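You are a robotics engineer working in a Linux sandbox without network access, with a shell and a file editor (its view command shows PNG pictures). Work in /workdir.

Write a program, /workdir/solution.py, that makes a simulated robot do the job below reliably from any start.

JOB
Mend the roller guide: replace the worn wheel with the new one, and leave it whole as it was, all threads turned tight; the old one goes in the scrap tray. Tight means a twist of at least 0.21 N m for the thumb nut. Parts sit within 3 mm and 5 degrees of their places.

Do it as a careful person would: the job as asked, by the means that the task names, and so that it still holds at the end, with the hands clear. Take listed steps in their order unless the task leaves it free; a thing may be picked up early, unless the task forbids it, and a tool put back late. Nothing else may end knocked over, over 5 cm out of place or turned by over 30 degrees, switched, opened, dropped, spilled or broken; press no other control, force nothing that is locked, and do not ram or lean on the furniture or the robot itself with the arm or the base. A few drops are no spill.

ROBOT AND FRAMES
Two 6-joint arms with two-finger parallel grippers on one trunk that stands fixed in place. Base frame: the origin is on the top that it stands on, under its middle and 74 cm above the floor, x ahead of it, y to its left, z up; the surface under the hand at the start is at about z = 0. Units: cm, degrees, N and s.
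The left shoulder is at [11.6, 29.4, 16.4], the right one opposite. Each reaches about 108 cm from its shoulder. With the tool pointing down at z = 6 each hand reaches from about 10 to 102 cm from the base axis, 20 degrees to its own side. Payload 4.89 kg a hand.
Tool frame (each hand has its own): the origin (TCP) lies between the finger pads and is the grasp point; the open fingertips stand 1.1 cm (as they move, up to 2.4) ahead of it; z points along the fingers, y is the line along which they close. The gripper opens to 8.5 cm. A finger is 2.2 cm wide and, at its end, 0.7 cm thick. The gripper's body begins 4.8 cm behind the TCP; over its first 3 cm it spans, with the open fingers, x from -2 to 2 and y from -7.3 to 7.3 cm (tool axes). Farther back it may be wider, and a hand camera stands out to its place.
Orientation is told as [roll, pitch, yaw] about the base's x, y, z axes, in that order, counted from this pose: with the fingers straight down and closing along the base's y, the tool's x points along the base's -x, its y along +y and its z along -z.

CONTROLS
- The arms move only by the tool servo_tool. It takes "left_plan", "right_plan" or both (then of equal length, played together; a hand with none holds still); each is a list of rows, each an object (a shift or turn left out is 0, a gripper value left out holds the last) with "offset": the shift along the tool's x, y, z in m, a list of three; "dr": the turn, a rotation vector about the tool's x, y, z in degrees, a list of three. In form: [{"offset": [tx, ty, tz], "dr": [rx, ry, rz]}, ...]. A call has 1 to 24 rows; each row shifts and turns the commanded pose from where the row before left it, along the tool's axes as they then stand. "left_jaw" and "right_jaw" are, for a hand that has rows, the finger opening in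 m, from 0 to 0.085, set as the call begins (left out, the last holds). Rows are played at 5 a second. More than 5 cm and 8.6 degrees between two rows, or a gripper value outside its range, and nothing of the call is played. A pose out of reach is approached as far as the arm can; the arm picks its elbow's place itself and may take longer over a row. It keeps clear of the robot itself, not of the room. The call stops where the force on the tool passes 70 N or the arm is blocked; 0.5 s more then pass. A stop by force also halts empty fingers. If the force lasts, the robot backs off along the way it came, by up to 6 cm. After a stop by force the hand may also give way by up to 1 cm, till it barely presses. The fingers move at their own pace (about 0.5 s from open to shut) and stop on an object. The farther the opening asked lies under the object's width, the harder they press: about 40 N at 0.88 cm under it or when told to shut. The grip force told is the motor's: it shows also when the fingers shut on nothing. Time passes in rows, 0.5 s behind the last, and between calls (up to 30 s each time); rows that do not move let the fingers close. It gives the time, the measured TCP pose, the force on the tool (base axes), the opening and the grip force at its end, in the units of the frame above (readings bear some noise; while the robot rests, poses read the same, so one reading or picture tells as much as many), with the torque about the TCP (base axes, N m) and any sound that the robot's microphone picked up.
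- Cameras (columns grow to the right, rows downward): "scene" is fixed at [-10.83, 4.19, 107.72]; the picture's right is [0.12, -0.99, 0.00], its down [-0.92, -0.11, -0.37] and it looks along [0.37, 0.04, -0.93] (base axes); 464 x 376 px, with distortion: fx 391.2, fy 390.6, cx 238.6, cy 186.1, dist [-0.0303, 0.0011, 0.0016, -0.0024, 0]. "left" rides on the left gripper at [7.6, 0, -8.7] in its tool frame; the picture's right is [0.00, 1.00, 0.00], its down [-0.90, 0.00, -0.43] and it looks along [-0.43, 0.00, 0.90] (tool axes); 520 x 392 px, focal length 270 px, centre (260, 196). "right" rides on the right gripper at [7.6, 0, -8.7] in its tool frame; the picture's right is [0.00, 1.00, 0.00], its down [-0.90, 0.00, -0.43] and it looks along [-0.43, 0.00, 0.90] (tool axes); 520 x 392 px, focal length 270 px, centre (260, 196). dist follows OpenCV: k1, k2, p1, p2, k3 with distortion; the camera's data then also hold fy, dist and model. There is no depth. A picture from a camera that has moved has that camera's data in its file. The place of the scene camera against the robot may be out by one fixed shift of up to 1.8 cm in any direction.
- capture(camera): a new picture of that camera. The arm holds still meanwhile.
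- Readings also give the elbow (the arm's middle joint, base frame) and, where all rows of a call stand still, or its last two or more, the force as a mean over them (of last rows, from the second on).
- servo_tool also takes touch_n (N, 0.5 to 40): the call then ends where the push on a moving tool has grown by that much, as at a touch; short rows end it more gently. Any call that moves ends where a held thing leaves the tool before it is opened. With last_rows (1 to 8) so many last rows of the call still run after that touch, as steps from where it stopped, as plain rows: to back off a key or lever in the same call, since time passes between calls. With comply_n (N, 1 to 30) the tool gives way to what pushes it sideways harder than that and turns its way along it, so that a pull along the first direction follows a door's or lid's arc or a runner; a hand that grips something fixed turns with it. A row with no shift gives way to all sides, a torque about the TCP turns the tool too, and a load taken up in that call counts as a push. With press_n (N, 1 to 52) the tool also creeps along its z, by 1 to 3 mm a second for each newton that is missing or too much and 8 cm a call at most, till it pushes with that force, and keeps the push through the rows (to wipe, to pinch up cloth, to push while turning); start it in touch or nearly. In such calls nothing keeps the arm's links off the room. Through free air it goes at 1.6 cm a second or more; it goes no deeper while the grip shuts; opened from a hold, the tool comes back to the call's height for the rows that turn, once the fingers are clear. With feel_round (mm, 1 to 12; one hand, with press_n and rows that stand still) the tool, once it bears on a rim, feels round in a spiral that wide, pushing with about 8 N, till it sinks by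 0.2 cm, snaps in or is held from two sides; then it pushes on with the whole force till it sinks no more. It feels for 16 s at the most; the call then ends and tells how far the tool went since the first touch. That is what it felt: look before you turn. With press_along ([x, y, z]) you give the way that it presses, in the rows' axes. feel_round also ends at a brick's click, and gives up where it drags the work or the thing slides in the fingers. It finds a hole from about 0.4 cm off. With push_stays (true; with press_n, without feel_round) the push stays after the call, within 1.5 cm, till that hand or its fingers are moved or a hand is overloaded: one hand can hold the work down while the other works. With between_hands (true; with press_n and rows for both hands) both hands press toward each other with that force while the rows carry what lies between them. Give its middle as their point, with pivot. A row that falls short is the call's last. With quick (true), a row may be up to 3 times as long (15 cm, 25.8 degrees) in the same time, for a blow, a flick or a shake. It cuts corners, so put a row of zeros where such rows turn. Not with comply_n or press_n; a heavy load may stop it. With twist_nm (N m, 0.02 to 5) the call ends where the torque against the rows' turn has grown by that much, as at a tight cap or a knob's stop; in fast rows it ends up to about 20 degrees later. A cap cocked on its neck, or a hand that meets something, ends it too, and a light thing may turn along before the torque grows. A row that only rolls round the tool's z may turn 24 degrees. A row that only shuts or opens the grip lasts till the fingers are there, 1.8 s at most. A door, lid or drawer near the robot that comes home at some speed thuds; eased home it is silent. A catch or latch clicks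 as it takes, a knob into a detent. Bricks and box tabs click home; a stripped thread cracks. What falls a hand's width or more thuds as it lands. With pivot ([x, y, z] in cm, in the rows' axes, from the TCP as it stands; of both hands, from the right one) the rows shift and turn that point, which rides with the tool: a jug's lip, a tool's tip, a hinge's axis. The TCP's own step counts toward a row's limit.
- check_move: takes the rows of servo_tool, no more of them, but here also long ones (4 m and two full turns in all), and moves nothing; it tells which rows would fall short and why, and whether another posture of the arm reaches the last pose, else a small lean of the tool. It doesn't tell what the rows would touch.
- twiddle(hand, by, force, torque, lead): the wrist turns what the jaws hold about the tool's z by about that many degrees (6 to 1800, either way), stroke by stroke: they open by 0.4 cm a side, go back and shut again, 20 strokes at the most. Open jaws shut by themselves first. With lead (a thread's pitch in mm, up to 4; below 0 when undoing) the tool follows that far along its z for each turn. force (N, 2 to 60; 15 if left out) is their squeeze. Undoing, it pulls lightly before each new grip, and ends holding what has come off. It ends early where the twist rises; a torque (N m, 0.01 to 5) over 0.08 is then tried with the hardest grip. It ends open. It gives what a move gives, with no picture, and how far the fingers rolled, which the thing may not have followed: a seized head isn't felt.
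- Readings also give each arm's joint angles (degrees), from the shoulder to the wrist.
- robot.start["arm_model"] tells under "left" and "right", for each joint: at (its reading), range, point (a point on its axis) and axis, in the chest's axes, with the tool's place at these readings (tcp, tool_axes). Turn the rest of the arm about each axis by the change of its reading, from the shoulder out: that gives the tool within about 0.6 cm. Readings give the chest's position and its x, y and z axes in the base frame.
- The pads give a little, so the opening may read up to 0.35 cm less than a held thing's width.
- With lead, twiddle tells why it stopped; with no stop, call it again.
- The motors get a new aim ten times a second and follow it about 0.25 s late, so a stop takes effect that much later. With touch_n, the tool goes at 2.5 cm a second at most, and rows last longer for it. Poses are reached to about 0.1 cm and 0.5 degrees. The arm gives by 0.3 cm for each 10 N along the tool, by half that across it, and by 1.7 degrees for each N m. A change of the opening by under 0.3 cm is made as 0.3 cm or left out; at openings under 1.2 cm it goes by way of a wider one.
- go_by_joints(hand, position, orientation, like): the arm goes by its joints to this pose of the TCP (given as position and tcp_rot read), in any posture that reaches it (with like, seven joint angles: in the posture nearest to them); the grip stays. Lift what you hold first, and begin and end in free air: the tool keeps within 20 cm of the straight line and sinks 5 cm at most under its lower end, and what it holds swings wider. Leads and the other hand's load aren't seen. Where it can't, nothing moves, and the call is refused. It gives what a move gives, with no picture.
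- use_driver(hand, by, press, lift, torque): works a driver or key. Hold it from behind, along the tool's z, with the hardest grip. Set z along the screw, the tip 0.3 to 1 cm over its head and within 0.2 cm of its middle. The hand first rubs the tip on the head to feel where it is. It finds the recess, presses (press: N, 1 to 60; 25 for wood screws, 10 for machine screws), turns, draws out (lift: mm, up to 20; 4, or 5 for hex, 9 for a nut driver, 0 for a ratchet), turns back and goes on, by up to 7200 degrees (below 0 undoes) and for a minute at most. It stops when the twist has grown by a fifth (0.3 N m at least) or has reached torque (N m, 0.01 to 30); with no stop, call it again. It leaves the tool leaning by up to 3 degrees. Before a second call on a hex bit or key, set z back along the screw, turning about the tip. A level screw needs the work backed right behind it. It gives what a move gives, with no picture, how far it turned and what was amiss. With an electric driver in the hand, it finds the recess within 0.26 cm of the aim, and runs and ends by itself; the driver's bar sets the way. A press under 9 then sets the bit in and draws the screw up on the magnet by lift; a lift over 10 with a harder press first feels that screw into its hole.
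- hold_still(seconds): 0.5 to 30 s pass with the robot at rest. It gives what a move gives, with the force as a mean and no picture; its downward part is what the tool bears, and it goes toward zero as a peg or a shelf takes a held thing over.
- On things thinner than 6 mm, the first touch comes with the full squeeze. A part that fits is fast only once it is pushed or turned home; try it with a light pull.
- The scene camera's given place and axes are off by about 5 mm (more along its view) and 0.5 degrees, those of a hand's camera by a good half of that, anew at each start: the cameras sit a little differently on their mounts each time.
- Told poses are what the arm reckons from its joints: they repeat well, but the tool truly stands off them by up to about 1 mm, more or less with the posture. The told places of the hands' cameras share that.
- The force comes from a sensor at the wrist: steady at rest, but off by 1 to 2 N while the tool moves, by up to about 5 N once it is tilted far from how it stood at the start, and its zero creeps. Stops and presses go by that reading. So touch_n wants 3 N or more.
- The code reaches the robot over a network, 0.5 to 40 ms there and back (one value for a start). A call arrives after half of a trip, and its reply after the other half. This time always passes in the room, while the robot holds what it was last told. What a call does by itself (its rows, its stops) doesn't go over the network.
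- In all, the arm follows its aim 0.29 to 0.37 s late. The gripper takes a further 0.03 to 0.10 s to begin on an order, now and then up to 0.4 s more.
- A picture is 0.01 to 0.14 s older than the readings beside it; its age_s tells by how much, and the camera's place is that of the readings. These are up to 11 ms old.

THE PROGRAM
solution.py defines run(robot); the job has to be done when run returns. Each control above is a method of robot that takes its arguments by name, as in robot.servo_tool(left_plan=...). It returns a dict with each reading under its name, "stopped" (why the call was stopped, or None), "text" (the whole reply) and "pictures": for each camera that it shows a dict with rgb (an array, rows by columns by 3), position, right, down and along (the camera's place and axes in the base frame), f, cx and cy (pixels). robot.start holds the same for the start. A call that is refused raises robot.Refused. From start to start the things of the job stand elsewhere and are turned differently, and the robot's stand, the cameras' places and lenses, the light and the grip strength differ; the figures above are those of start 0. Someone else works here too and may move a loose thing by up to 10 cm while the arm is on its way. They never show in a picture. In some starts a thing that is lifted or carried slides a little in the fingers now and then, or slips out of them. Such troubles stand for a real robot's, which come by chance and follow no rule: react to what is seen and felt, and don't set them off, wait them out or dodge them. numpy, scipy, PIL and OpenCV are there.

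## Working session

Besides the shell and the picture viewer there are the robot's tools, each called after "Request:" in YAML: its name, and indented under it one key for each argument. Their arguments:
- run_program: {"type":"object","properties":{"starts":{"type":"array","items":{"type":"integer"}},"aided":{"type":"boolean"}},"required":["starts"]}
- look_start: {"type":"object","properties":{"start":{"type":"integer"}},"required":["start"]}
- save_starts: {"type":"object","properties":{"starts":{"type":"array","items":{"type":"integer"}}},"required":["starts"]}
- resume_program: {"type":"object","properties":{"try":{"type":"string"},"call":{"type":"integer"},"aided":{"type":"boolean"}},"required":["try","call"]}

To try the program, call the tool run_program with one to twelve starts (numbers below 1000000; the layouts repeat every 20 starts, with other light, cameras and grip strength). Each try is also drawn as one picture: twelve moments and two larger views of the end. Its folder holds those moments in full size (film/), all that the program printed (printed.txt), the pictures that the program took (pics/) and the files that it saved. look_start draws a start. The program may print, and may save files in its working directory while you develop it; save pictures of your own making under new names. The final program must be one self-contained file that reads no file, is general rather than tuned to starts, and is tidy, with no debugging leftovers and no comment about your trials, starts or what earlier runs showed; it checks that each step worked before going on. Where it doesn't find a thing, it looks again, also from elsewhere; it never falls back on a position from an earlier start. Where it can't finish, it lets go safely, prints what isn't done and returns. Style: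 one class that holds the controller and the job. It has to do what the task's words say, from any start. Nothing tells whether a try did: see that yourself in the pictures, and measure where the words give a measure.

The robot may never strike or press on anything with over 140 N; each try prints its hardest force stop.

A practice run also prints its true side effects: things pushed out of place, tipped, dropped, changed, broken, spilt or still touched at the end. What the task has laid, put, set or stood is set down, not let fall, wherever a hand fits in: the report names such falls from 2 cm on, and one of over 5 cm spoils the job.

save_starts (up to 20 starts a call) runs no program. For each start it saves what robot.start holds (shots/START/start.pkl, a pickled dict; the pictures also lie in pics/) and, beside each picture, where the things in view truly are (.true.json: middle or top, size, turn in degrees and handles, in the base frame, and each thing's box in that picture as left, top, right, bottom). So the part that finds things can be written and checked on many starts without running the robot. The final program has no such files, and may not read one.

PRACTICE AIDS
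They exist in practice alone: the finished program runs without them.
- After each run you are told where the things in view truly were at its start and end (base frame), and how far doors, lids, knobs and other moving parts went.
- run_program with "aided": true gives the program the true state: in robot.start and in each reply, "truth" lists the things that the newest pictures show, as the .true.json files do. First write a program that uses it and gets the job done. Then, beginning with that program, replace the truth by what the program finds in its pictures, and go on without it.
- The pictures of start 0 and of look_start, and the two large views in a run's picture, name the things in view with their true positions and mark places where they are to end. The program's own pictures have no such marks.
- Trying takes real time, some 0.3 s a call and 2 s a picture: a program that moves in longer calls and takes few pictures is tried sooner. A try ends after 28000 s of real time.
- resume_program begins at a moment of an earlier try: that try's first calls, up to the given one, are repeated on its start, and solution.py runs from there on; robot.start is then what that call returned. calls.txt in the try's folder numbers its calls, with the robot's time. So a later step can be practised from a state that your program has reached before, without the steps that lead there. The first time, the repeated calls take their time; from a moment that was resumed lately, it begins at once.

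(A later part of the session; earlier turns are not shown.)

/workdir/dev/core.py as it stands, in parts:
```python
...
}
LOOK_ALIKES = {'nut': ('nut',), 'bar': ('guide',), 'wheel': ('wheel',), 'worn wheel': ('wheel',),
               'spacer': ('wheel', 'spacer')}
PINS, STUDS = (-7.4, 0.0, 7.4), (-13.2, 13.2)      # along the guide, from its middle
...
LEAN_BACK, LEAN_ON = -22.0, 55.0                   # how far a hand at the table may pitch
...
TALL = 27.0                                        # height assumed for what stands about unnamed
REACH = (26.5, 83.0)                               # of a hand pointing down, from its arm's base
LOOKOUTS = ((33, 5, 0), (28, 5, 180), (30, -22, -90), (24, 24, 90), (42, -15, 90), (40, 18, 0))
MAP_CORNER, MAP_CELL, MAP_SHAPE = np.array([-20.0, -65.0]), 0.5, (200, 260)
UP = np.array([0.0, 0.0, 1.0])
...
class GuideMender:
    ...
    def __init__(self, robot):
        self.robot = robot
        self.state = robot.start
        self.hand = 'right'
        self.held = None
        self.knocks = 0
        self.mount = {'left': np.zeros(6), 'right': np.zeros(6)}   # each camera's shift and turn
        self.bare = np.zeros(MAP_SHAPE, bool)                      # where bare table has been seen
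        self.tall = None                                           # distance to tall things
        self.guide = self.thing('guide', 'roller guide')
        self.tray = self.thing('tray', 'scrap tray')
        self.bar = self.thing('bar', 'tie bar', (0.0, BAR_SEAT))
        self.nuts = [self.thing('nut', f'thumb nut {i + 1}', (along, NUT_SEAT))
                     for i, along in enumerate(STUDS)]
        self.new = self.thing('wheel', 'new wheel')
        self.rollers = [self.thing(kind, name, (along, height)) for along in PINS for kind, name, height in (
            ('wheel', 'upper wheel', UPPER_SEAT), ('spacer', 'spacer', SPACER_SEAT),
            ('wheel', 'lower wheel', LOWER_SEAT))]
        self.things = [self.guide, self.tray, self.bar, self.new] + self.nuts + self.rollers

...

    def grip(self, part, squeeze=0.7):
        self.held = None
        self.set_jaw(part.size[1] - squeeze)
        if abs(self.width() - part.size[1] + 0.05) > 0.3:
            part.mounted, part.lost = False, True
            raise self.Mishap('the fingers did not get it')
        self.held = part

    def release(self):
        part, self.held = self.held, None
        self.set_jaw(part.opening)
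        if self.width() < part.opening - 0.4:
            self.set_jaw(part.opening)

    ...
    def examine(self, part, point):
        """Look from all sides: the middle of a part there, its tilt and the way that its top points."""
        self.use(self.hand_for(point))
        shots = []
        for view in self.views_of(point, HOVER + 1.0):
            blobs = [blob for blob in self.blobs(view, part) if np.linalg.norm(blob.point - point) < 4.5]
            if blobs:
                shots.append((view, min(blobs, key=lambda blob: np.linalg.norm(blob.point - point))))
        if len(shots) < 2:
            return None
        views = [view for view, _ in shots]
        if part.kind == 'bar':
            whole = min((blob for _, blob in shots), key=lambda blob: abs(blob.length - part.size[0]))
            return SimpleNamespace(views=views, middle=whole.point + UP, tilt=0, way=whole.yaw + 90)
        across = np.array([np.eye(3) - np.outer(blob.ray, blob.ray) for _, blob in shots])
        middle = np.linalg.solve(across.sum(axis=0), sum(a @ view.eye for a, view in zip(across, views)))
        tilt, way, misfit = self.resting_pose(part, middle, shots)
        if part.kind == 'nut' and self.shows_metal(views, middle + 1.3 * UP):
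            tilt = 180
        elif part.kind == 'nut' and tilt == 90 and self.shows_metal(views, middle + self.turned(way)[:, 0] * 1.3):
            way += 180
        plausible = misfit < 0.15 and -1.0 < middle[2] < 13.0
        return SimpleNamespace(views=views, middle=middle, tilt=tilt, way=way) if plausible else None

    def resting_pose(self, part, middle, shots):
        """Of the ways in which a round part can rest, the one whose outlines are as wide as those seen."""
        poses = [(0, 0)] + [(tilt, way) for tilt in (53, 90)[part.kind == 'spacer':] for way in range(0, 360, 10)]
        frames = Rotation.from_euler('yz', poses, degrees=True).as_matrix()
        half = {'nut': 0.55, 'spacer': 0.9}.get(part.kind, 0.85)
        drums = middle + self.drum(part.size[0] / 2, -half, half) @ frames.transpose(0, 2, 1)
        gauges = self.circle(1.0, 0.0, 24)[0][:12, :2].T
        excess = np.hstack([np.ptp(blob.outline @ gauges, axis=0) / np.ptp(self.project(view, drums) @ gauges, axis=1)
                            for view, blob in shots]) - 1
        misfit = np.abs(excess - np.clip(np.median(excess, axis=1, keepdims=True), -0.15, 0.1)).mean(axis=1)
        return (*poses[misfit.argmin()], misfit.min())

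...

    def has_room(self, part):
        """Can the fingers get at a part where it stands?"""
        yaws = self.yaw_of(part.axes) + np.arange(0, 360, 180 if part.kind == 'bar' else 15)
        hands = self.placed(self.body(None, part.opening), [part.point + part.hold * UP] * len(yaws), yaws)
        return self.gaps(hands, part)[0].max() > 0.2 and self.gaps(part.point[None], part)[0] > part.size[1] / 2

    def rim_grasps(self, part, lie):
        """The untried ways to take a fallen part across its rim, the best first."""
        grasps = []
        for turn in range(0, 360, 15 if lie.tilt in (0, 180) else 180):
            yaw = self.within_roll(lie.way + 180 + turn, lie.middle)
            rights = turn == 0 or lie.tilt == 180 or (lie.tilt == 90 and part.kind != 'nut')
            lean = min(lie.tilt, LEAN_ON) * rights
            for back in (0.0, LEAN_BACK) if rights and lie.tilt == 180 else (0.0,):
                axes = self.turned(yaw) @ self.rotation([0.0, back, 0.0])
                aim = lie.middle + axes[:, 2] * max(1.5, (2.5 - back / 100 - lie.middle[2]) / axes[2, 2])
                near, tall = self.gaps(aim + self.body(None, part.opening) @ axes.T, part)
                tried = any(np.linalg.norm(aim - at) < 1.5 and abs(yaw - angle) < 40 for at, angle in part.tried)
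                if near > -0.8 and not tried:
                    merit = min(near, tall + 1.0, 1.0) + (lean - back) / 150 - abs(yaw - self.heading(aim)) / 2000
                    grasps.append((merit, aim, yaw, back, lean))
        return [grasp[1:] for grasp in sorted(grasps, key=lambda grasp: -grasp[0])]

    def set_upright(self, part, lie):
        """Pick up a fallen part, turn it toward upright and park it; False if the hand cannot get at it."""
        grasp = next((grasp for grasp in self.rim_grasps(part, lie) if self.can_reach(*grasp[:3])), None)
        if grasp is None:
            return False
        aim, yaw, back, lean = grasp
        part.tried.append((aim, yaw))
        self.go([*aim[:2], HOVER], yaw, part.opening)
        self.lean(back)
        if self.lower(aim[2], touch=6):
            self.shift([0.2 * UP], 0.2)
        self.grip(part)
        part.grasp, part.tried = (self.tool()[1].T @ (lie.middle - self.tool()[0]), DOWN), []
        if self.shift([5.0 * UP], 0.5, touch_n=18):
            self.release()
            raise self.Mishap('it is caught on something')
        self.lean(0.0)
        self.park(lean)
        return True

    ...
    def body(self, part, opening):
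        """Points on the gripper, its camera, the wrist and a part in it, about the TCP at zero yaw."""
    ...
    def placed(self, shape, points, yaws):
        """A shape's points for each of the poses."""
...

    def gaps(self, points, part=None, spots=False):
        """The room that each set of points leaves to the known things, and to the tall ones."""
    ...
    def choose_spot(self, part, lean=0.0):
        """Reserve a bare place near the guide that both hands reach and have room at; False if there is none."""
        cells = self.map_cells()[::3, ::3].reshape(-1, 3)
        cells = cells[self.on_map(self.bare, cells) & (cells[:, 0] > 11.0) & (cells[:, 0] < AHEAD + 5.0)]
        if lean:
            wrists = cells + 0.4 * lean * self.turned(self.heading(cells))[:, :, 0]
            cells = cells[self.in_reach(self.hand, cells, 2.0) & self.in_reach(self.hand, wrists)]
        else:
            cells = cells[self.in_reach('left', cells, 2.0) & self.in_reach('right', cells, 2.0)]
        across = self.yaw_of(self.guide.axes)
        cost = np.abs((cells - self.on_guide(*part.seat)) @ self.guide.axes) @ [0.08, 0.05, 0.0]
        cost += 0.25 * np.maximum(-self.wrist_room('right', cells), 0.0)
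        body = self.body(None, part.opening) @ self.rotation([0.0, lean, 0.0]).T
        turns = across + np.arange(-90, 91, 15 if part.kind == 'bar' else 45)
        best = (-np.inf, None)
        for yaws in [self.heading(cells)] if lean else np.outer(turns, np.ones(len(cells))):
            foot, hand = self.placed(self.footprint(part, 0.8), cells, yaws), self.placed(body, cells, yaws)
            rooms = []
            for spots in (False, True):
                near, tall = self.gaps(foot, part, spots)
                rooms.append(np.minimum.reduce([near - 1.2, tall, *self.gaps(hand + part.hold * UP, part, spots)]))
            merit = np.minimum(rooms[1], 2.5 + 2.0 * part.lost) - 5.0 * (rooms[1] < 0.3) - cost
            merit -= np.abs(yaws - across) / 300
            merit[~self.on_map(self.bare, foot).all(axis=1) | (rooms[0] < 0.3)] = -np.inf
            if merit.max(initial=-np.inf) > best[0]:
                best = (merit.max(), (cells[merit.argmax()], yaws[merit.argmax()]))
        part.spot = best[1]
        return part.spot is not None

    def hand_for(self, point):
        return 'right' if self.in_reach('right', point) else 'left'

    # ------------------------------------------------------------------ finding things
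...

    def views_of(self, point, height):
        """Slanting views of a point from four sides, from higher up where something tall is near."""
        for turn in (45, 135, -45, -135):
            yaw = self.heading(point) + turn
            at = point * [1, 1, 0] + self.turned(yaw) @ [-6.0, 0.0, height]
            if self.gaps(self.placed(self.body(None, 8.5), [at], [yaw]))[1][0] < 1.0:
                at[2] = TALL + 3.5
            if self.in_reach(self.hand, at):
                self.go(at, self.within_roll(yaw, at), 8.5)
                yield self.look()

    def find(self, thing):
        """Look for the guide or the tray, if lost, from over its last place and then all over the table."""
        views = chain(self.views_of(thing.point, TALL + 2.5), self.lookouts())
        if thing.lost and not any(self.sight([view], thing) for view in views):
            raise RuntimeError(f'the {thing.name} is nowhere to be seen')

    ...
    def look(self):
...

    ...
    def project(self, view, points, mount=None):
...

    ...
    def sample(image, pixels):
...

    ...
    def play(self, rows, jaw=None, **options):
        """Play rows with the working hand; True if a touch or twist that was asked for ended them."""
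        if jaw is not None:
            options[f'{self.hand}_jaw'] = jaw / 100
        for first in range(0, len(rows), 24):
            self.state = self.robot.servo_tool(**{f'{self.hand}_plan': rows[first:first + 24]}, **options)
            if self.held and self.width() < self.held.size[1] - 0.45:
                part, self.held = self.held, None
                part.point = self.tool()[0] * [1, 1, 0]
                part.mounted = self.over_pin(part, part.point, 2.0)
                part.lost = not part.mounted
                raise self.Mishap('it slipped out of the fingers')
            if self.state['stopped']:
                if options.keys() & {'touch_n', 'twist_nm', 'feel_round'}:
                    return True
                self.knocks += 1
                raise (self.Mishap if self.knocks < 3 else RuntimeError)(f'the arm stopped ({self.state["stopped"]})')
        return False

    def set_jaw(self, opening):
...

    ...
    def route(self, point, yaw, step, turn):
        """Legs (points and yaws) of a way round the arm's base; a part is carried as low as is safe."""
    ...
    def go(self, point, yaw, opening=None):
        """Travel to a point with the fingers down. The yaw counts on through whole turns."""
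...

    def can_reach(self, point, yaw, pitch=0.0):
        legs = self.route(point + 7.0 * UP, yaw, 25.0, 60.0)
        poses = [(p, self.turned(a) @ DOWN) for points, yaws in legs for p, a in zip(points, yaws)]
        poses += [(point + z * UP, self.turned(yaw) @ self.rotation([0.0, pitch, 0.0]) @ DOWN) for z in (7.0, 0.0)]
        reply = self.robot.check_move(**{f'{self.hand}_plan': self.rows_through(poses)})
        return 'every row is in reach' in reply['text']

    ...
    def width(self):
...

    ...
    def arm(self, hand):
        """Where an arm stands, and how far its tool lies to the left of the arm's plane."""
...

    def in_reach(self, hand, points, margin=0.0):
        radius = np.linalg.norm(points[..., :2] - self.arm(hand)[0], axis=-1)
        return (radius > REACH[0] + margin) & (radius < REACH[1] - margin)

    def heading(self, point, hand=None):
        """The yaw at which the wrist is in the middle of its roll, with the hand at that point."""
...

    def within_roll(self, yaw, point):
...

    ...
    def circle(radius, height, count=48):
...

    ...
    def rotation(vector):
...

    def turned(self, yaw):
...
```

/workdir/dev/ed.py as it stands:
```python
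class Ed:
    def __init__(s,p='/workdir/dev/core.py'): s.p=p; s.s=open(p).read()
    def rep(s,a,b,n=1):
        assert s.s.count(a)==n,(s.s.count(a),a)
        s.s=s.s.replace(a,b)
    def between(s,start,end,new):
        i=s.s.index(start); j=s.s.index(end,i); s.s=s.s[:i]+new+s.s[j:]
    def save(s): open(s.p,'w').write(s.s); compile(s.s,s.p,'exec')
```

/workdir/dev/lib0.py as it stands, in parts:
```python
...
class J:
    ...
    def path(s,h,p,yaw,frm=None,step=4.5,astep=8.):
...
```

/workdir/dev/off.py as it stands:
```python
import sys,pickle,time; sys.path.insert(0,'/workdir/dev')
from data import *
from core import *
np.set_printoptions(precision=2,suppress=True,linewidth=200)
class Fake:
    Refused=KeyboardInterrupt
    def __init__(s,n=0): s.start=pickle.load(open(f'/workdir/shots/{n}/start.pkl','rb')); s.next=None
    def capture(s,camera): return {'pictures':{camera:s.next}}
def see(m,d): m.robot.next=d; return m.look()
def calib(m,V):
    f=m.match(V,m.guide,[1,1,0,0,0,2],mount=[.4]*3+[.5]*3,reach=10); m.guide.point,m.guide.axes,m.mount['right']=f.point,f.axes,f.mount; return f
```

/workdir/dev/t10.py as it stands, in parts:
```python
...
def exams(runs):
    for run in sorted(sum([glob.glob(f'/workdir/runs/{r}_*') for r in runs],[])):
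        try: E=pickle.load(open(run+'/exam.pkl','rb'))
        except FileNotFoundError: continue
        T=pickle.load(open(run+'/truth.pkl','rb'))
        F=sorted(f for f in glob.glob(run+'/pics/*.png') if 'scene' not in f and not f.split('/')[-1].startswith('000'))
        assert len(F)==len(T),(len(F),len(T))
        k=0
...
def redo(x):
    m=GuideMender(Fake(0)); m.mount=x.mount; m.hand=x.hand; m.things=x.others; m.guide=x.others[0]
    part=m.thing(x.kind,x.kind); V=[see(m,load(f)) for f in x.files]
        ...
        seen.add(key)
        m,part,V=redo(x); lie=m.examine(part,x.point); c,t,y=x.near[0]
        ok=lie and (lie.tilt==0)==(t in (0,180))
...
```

```bash
cd /workdir/dev; sed -i 's/m.things=x.others; m.guide=x.others\[0\]/m.guide=x.others[0]; m.things=[m.guide]+[t for t in m.rollers if t.seat[0]!=0]/' t10.py; python t10.py | cut -c1-120
```

```text
013_start0 933 [22.2, 9.3, 1.1] 90 -94.0 -> None WRONG
013_start0 1040 [30.4, -20.3, 0.9] 0 -82.0 -> None WRONG
013_start0 1114 [14.3, 10.8, 1.1] 90 172.0 -> None WRONG
013_start0 1154 [31.2, -20.4, 0.9] 0 106.0 -> None WRONG
013_start13 896 [31.1, 4.0, 0.9] 0 139.0 -> None WRONG
013_start13 957 [31.2, 4.5, 0.9] 0 140.0 -> None WRONG
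013_start13 985 [31.2, 4.2, 0.9] 0 138.0 -> (array([30.98,  4.36,  0.48]), 0, 0, 3) 
013_start13 1495 [31.0, 5.2, 0.9] 0 139.0 -> None WRONG
013_start13 1522 [30.9, 5.3, 0.9] 0 141.0 -> None WRONG
013_start2 1383 [27.0, 1.5, 1.1] 90 -89.0 -> None WRONG
013_start2 1430 [12.0, -6.7, 0.9] 0 -109.0 -> None WRONG
014_start36 333 [30.5, 16.6, 0.9] 0 -97.0 -> (array([30.58, 16.58,  1.19]), 0, 0, 4) 
015_start40 484 [20.5, -7.5, 0.9] 0 -89.0 -> (array([20.69, -7.56,  1.03]), 0, 0, 4) 
015_start45 607 [21.0, -21.5, 1.1] 90 -178.0 -> None WRONG
015_start45 1026 [22.3, -18.2, 1.1] 90 146.0 -> None WRONG
015_start45 1061 [32.9, -30.3, 0.9] 180 98.0 -> None WRONG
015_start49 439 [28.9, -8.6, 2.4] 0 -116.0 -> None WRONG
015_start49 707 [31.3, -11.1, 1.1] 90 86.0 -> None WRONG
015_start49 757 [34.7, -10.9, 1.1] 90 90.0 -> None WRONG
```

View /workdir/dev/m.png

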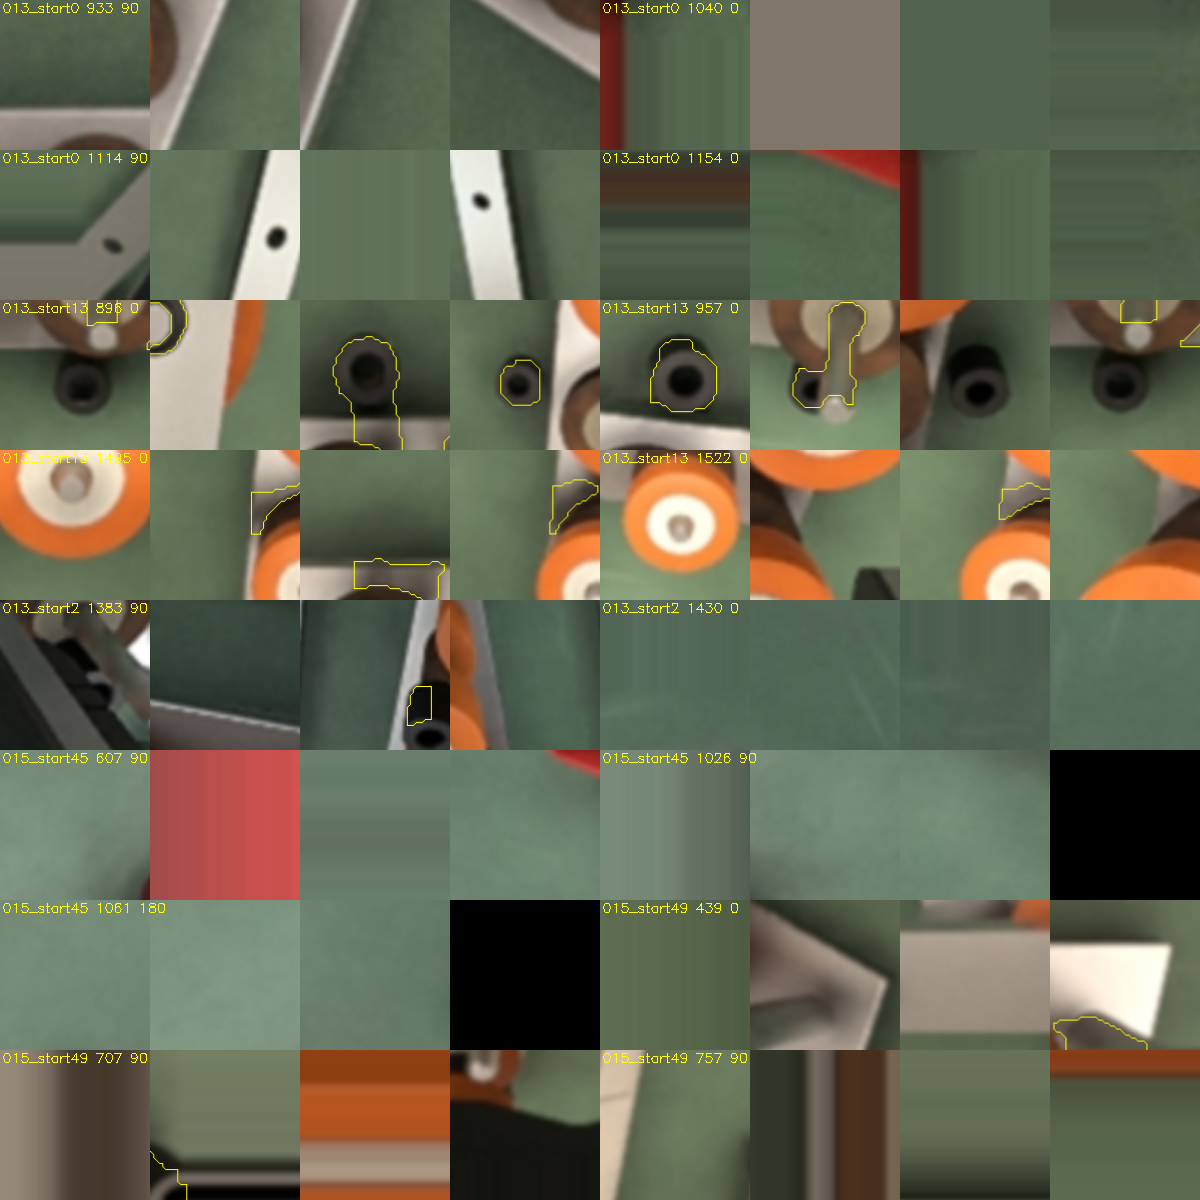

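```bash
cd /workdir/dev; ls ../runs/015_start49/pics | sed -n '1,8p;200,204p'; sed -i "s/F=sorted(f for f in glob.glob(run+'\/pics\/\*.png') if 'scene' not in f and not f.split('\/')\[-1\].startswith('000'))/F=sorted((f for f in glob.glob(run+'\/pics\/*.png') if 'scene' not in f and not f.split('\/')[-1].startswith('000')),key=lambda f:int(f.split('\/')[-1].split('_')[0]))/" t10.py; python t10.py | cut -c1-120
```

```text
000_left.json
000_left.png
000_right.json
000_right.png
000_scene.json
000_scene.png
011_right.json
011_right.png
539_right.png
544_right.json
544_right.png
549_right.json
549_right.png
013_start0 933 [22.2, 9.3, 1.1] 90 -94.0 -> (array([22.08,  9.44,  1.55]), 90, 270, 3) 
013_start0 1040 [30.4, -20.3, 0.9] 0 -82.0 -> (array([ 30.38, -20.26,   1.13]), 0, 0, 4) 
013_start0 1114 [14.3, 10.8, 1.1] 90 172.0 -> (array([14.27, 10.88,  1.24]), 90, 260, 4) 
013_start0 1154 [31.2, -20.4, 0.9] 0 106.0 -> (array([ 31.12, -20.39,   1.06]), 0, 0, 4) 
013_start13 896 [31.1, 4.0, 0.9] 0 139.0 -> (array([31.05,  4.08,  1.1 ]), 90, 280, 3) WRONG
013_start13 957 [31.2, 4.5, 0.9] 0 140.0 -> (array([31.06,  4.55,  1.09]), 0, 0, 3) 
013_start13 985 [31.2, 4.2, 0.9] 0 138.0 -> None WRONG
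013_start13 1495 [31.0, 5.2, 0.9] 0 139.0 -> (array([30.9 ,  5.21,  1.07]), 0, 0, 3) 
013_start13 1522 [30.9, 5.3, 0.9] 0 141.0 -> (array([30.97,  5.34,  1.43]), 90, 90, 4) WRONG
013_start2 1383 [27.0, 1.5, 1.1] 90 -89.0 -> (array([26.98,  1.5 ,  1.27]), 90, 180, 4) 
013_start2 1430 [12.0, -6.7, 0.9] 0 -109.0 -> (array([11.97, -6.75,  1.02]), 0, 0, 4) 
014_start36 333 [30.5, 16.6, 0.9] 0 -97.0 -> (array([30.58, 16.58,  1.19]), 0, 0, 4) 
015_start40 484 [20.5, -7.5, 0.9] 0 -89.0 -> (array([20.69, -7.56,  1.03]), 0, 0, 4) 
015_start45 607 [21.0, -21.5, 1.1] 90 -178.0 -> (array([ 21.21, -21.6 ,   0.95]), 0, 0, 4) WRONG
015_start45 1026 [22.3, -18.2, 1.1] 90 146.0 -> (array([ 22.48, -18.23,   1.29]), 90, 60, 3) 
015_start45 1061 [32.9, -30.3, 0.9] 180 98.0 -> (array([ 32.99, -30.49,   1.1 ]), 0, 0, 3) 
015_start49 439 [28.9, -8.6, 2.4] 0 -116.0 -> None WRONG
015_start49 707 [31.3, -11.1, 1.1] 90 86.0 -> (array([ 31.4 , -11.06,   1.12]), 0, 0, 4) WRONG
015_start49 757 [34.7, -10.9, 1.1] 90 90.0 -> (array([ 34.95, -10.85,   1.1 ]), 0, 0, 4) WRONG
```

View /workdir/dev/m.png

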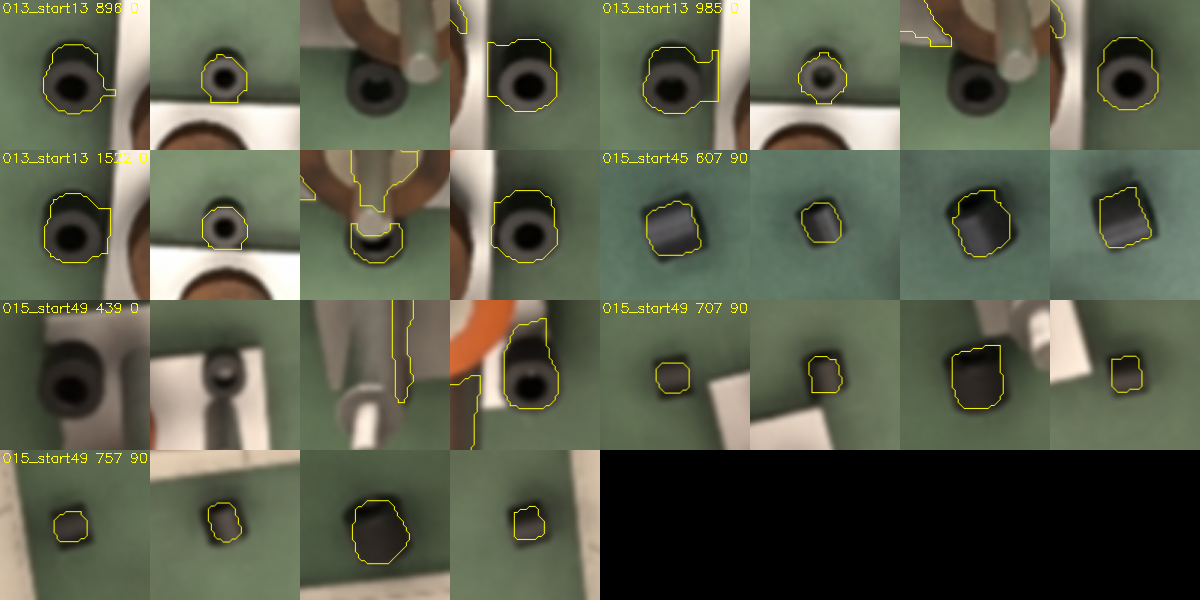

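```bash
cd /workdir; cp dev/core.py dev/core_v4.py; cat > /tmp/e5.py <<'E'
import sys; sys.path.insert(0,'/workdir/dev')
from ed import Ed
e=Ed()
e.rep('''LOOK_ALIKES = {'nut': ('nut',), 'bar': ('guide',), 'wheel': ('wheel',), 'worn wheel': ('wheel',),
               'spacer': ('wheel', 'spacer')}''','''LOOK_ALIKES = {'nut': ('nut',), 'bar': ('guide',), 'wheel': ('wheel', 'worn wheel'), 'worn wheel': ('wheel',),
               'spacer': ('wheel', 'worn wheel', 'spacer')}''')
e.rep('''REACH = (26.5, 83.0)                               # of a hand pointing down, from its arm's base
''','''REACH, EASY_REACH = (26.5, 91.0), (28.5, 81.0)     # of a hand pointing down, from its arm's base
''')
e.rep('''        self.held = None
        self.knocks = 0
''','''        self.held = None
        self.empty = 0.0                                           # an opening under this means a slip
        self.knocks = 0
''')
e.between('''    def grip(self, part, squeeze=0.7):''','''    def release(self)''','''    def grip(self, part, squeeze=0.7):
        """Shut the fingers on a part and check its width; a fallen part may lie any way round."""
        opening = (part.size.min() if part.lost else part.size[1]) - squeeze
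        self.held, self.empty = None, opening + 0.25
        self.set_jaw(opening)
        if self.width() < self.empty or not (part.lost or abs(self.width() - part.size[1] + 0.05) < 0.3):
            part.mounted, part.lost = False, True
            raise self.Mishap('the fingers did not get it')
        self.held = part

''')
e.rep('''if self.held and self.width() < self.held.size[1] - 0.45:''','''if self.held and self.width() < self.empty:''')
e.rep('''        tilt, way, misfit = self.resting_pose(part, middle, shots)
''','''        tilts = (0, 53, 90) if part.kind != 'spacer' else (0,) if self.shows_bore(views, middle + 0.75 * UP) else (90,)
        tilt, way, misfit = self.resting_pose(part, middle, shots, tilts)
''')
e.rep('''    def resting_pose(self, part, middle, shots):''','''    def resting_pose(self, part, middle, shots, tilts):''')
e.rep('''        poses = [(0, 0)] + [(tilt, way) for tilt in (53, 90)[part.kind == 'spacer':] for way in range(0, 360, 10)]
''','''        poses = [(tilt, way) for tilt in tilts for way in (range(0, 360, 10) if tilt else [0])]
''')
e.rep('''    def has_room(self, part):''','''    def shows_bore(self, views, point):
        """Is there a dark hole at that point, as in the top of a spacer that stands?"""
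        rings = point + np.array([self.circle(radius, 0.0, 24)[0] for radius in (0.25, 0.8)])
        shades = [self.sample(view.rgb, self.project(view, rings)).mean(axis=2) for view in views]
        return np.median([np.median(hole) / (np.median(face) + 1.0) for hole, face in shades]) < 0.7

    def has_room(self, part):''')
e.between('''    def rim_grasps(self, part, lie):''','''    def set_upright''','''    def grasps(self, part, lie):
        """The untried ways to take a fallen part, the best first: those across its rim can right it."""
        grasps = []
        for turn in range(0, 360, 15 if lie.tilt in (0, 180) else 45):
            yaw = self.within_roll(lie.way + 180 + turn, lie.middle)
            rights = turn == 0 or lie.tilt == 180 or (turn == 180 and lie.tilt == 90 and part.kind != 'nut')
            lean = min(lie.tilt, LEAN_ON) * rights
            for back in (0.0, LEAN_BACK) if lie.tilt == 180 else (0.0,):
                axes = self.turned(yaw) @ self.rotation([0.0, back, 0.0])
                aim = lie.middle + axes[:, 2] * max(1.5, (2.5 - back / 100 - lie.middle[2]) / axes[2, 2])
                near, tall = self.gaps(aim + self.body(None, part.opening) @ axes.T, part)
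                tried = any(np.linalg.norm(aim - at) < 1.5 and abs(yaw - angle) < 40 for at, angle in part.tried)
                askew = lie.tilt % 180 > 0 and turn % 90 > 0
                merit = 2 * min(near, tall + 1.0, 0.6) + (lean - back) / 60 - 0.5 * askew
                if near > -0.8 and not tried:
                    grasps.append((merit - abs(yaw - self.heading(aim)) / 2000, aim, yaw, back, lean))
        return [grasp[1:] for grasp in sorted(grasps, key=lambda grasp: -grasp[0])]

''')
e.rep("self.rim_grasps(part, lie)","self.grasps(part, lie)")
e.rep('''            cells = cells[self.in_reach(self.hand, cells, 2.0) & self.in_reach(self.hand, wrists)]
        else:
            cells = cells[self.in_reach('left', cells, 2.0) & self.in_reach('right', cells, 2.0)]
''','''            cells = cells[self.in_reach(self.hand, cells, EASY_REACH) & self.in_reach(self.hand, wrists, EASY_REACH)]
        else:
            cells = cells[self.in_reach('left', cells, EASY_REACH) & self.in_reach('right', cells, EASY_REACH)]
''')
e.rep('''2.5 + 2.0 * part.lost)''','''8.0 if part.lost else 2.5)''')
e.rep('''        return 'right' if self.in_reach('right', point) else 'left'
''','''        return 'left' if self.in_reach('left', point) and not self.in_reach('right', point, EASY_REACH) else 'right'
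''')
e.rep('''    def in_reach(self, hand, points, margin=0.0):
        radius = np.linalg.norm(points[..., :2] - self.arm(hand)[0], axis=-1)
        return (radius > REACH[0] + margin) & (radius < REACH[1] - margin)
''','''    def in_reach(self, hand, points, reach=REACH):
        radius = np.linalg.norm(points[..., :2] - self.arm(hand)[0], axis=-1)
        return (radius > reach[0]) & (radius < reach[1])
''')
e.between('''    def views_of(self, point, height):''','''    def find(self''','''    def views_of(self, point, height):
        """Slanting views of a point from four sides, from higher up where something tall is near."""
        for turn in (45, 135, -45, -135):
            for aside in (6.0, 0.0, 12.0):
                yaw = self.heading(point) + turn
                at = point * [1, 1, 0] + self.turned(yaw) @ [-aside, 0.0, height]
                if self.gaps(self.placed(self.body(None, 8.5), [at], [yaw]))[1][0] < 1.0:
                    at[2] = TALL + 3.5
                yaw = self.within_roll(yaw, at)
                if self.in_reach(self.hand, at) and self.can_reach(at, yaw, above=0.0):
                    self.go(at, yaw, 8.5)
                    yield self.look()
                    break

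''')
e.rep('''    def can_reach(self, point, yaw, pitch=0.0):
        legs = self.route(point + 7.0 * UP, yaw, 25.0, 60.0)''','''    def can_reach(self, point, yaw, pitch=0.0, above=7.0):
        """Can the hand travel to a place above that point, pitch there and come down?"""
        legs = self.route(point + above * UP, yaw, 25.0, 60.0)''')
e.rep("for z in (7.0, 0.0)]","for z in (above, 0.0)]")
e.save()
E
python /tmp/e5.py; cd dev; cat >> t10.py <<'E'
E
sed -i "s/lie=m.examine(part,x.point); c,t,y=x.near\[0\]/lie=m.examine(part,x.point); c,t,y=x.near[0]; rings=lie and lie.middle+0.75*UP+np.array([m.circle(r,0.,24)[0] for r in (.25,.8)]); print(lie and np.array([(lambda s:np.median(s[0])\/(1+np.median(s[1])))(m.sample(v.rgb,m.project(v,rings)).mean(axis=2)) for v in lie.views]),end=' ')/" t10.py; python t10.py | cut -c1-150; awk 'length>120' core.py
```

```text
[0.63 0.96 1.08] 013_start0 933 [22.2, 9.3, 1.1] 90 -94.0 -> (array([22.08,  9.44,  1.55]), 90, 270, 3) 
[0.12 0.04 0.13 0.03] 013_start0 1040 [30.4, -20.3, 0.9] 0 -82.0 -> (array([ 30.38, -20.26,   1.13]), 0, 0, 4) 
[1.07 1.2  1.01 1.06] 013_start0 1114 [14.3, 10.8, 1.1] 90 172.0 -> (array([14.27, 10.88,  1.24]), 90, 260, 4) 
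[0.14 0.04 0.12 0.04] 013_start0 1154 [31.2, -20.4, 0.9] 0 106.0 -> (array([ 31.12, -20.39,   1.06]), 0, 0, 4) 
[0.1  0.19 0.05] 013_start13 896 [31.1, 4.0, 0.9] 0 139.0 -> (array([31.05,  4.08,  1.1 ]), 0, 0, 3) 
[0.12 0.27 0.06] 013_start13 957 [31.2, 4.5, 0.9] 0 140.0 -> (array([31.06,  4.55,  1.09]), 0, 0, 3) 
None 013_start13 985 [31.2, 4.2, 0.9] 0 138.0 -> None WRONG
[0.12 0.26 0.08] 013_start13 1495 [31.0, 5.2, 0.9] 0 139.0 -> (array([30.9 ,  5.21,  1.07]), 0, 0, 3) 
[0.11 0.21 0.46 0.08] 013_start13 1522 [30.9, 5.3, 0.9] 0 141.0 -> (array([30.97,  5.34,  1.43]), 0, 0, 4) 
[0.89 1.64 1.19 1.4 ] 013_start2 1383 [27.0, 1.5, 1.1] 90 -89.0 -> (array([26.98,  1.5 ,  1.27]), 90, 180, 4) 
[0.03 0.05 0.16 0.13] 013_start2 1430 [12.0, -6.7, 0.9] 0 -109.0 -> (array([11.97, -6.75,  1.02]), 0, 0, 4) 
[0.14 0.04 0.21 0.07] 014_start36 333 [30.5, 16.6, 0.9] 0 -97.0 -> (array([30.58, 16.58,  1.19]), 0, 0, 4) 
[0.06 0.04 0.33 0.04] 015_start40 484 [20.5, -7.5, 0.9] 0 -89.0 -> (array([20.69, -7.56,  1.03]), 0, 0, 4) 
[0.77 1.05 1.38 1.27] 015_start45 607 [21.0, -21.5, 1.1] 90 -178.0 -> (array([ 21.21, -21.6 ,   0.95]), 90, 80, 4) 
[1.25 0.88 1.5 ] 015_start45 1026 [22.3, -18.2, 1.1] 90 146.0 -> (array([ 22.48, -18.23,   1.29]), 90, 60, 3) 
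[0.03 0.13 0.15] 015_start45 1061 [32.9, -30.3, 0.9] 180 98.0 -> (array([ 32.99, -30.49,   1.1 ]), 0, 0, 3) 
None 015_start49 439 [28.9, -8.6, 2.4] 0 -116.0 -> None WRONG
[1.14 1.37 1.04 1.22] 015_start49 707 [31.3, -11.1, 1.1] 90 86.0 -> (array([ 31.4 , -11.06,   1.12]), 90, 170, 4) 
[1.08 1.48 0.94 1.34] 015_start49 757 [34.7, -10.9, 1.1] 90 90.0 -> (array([ 34.95, -10.85,   1.1 ]), 90, 160, 4) 
```

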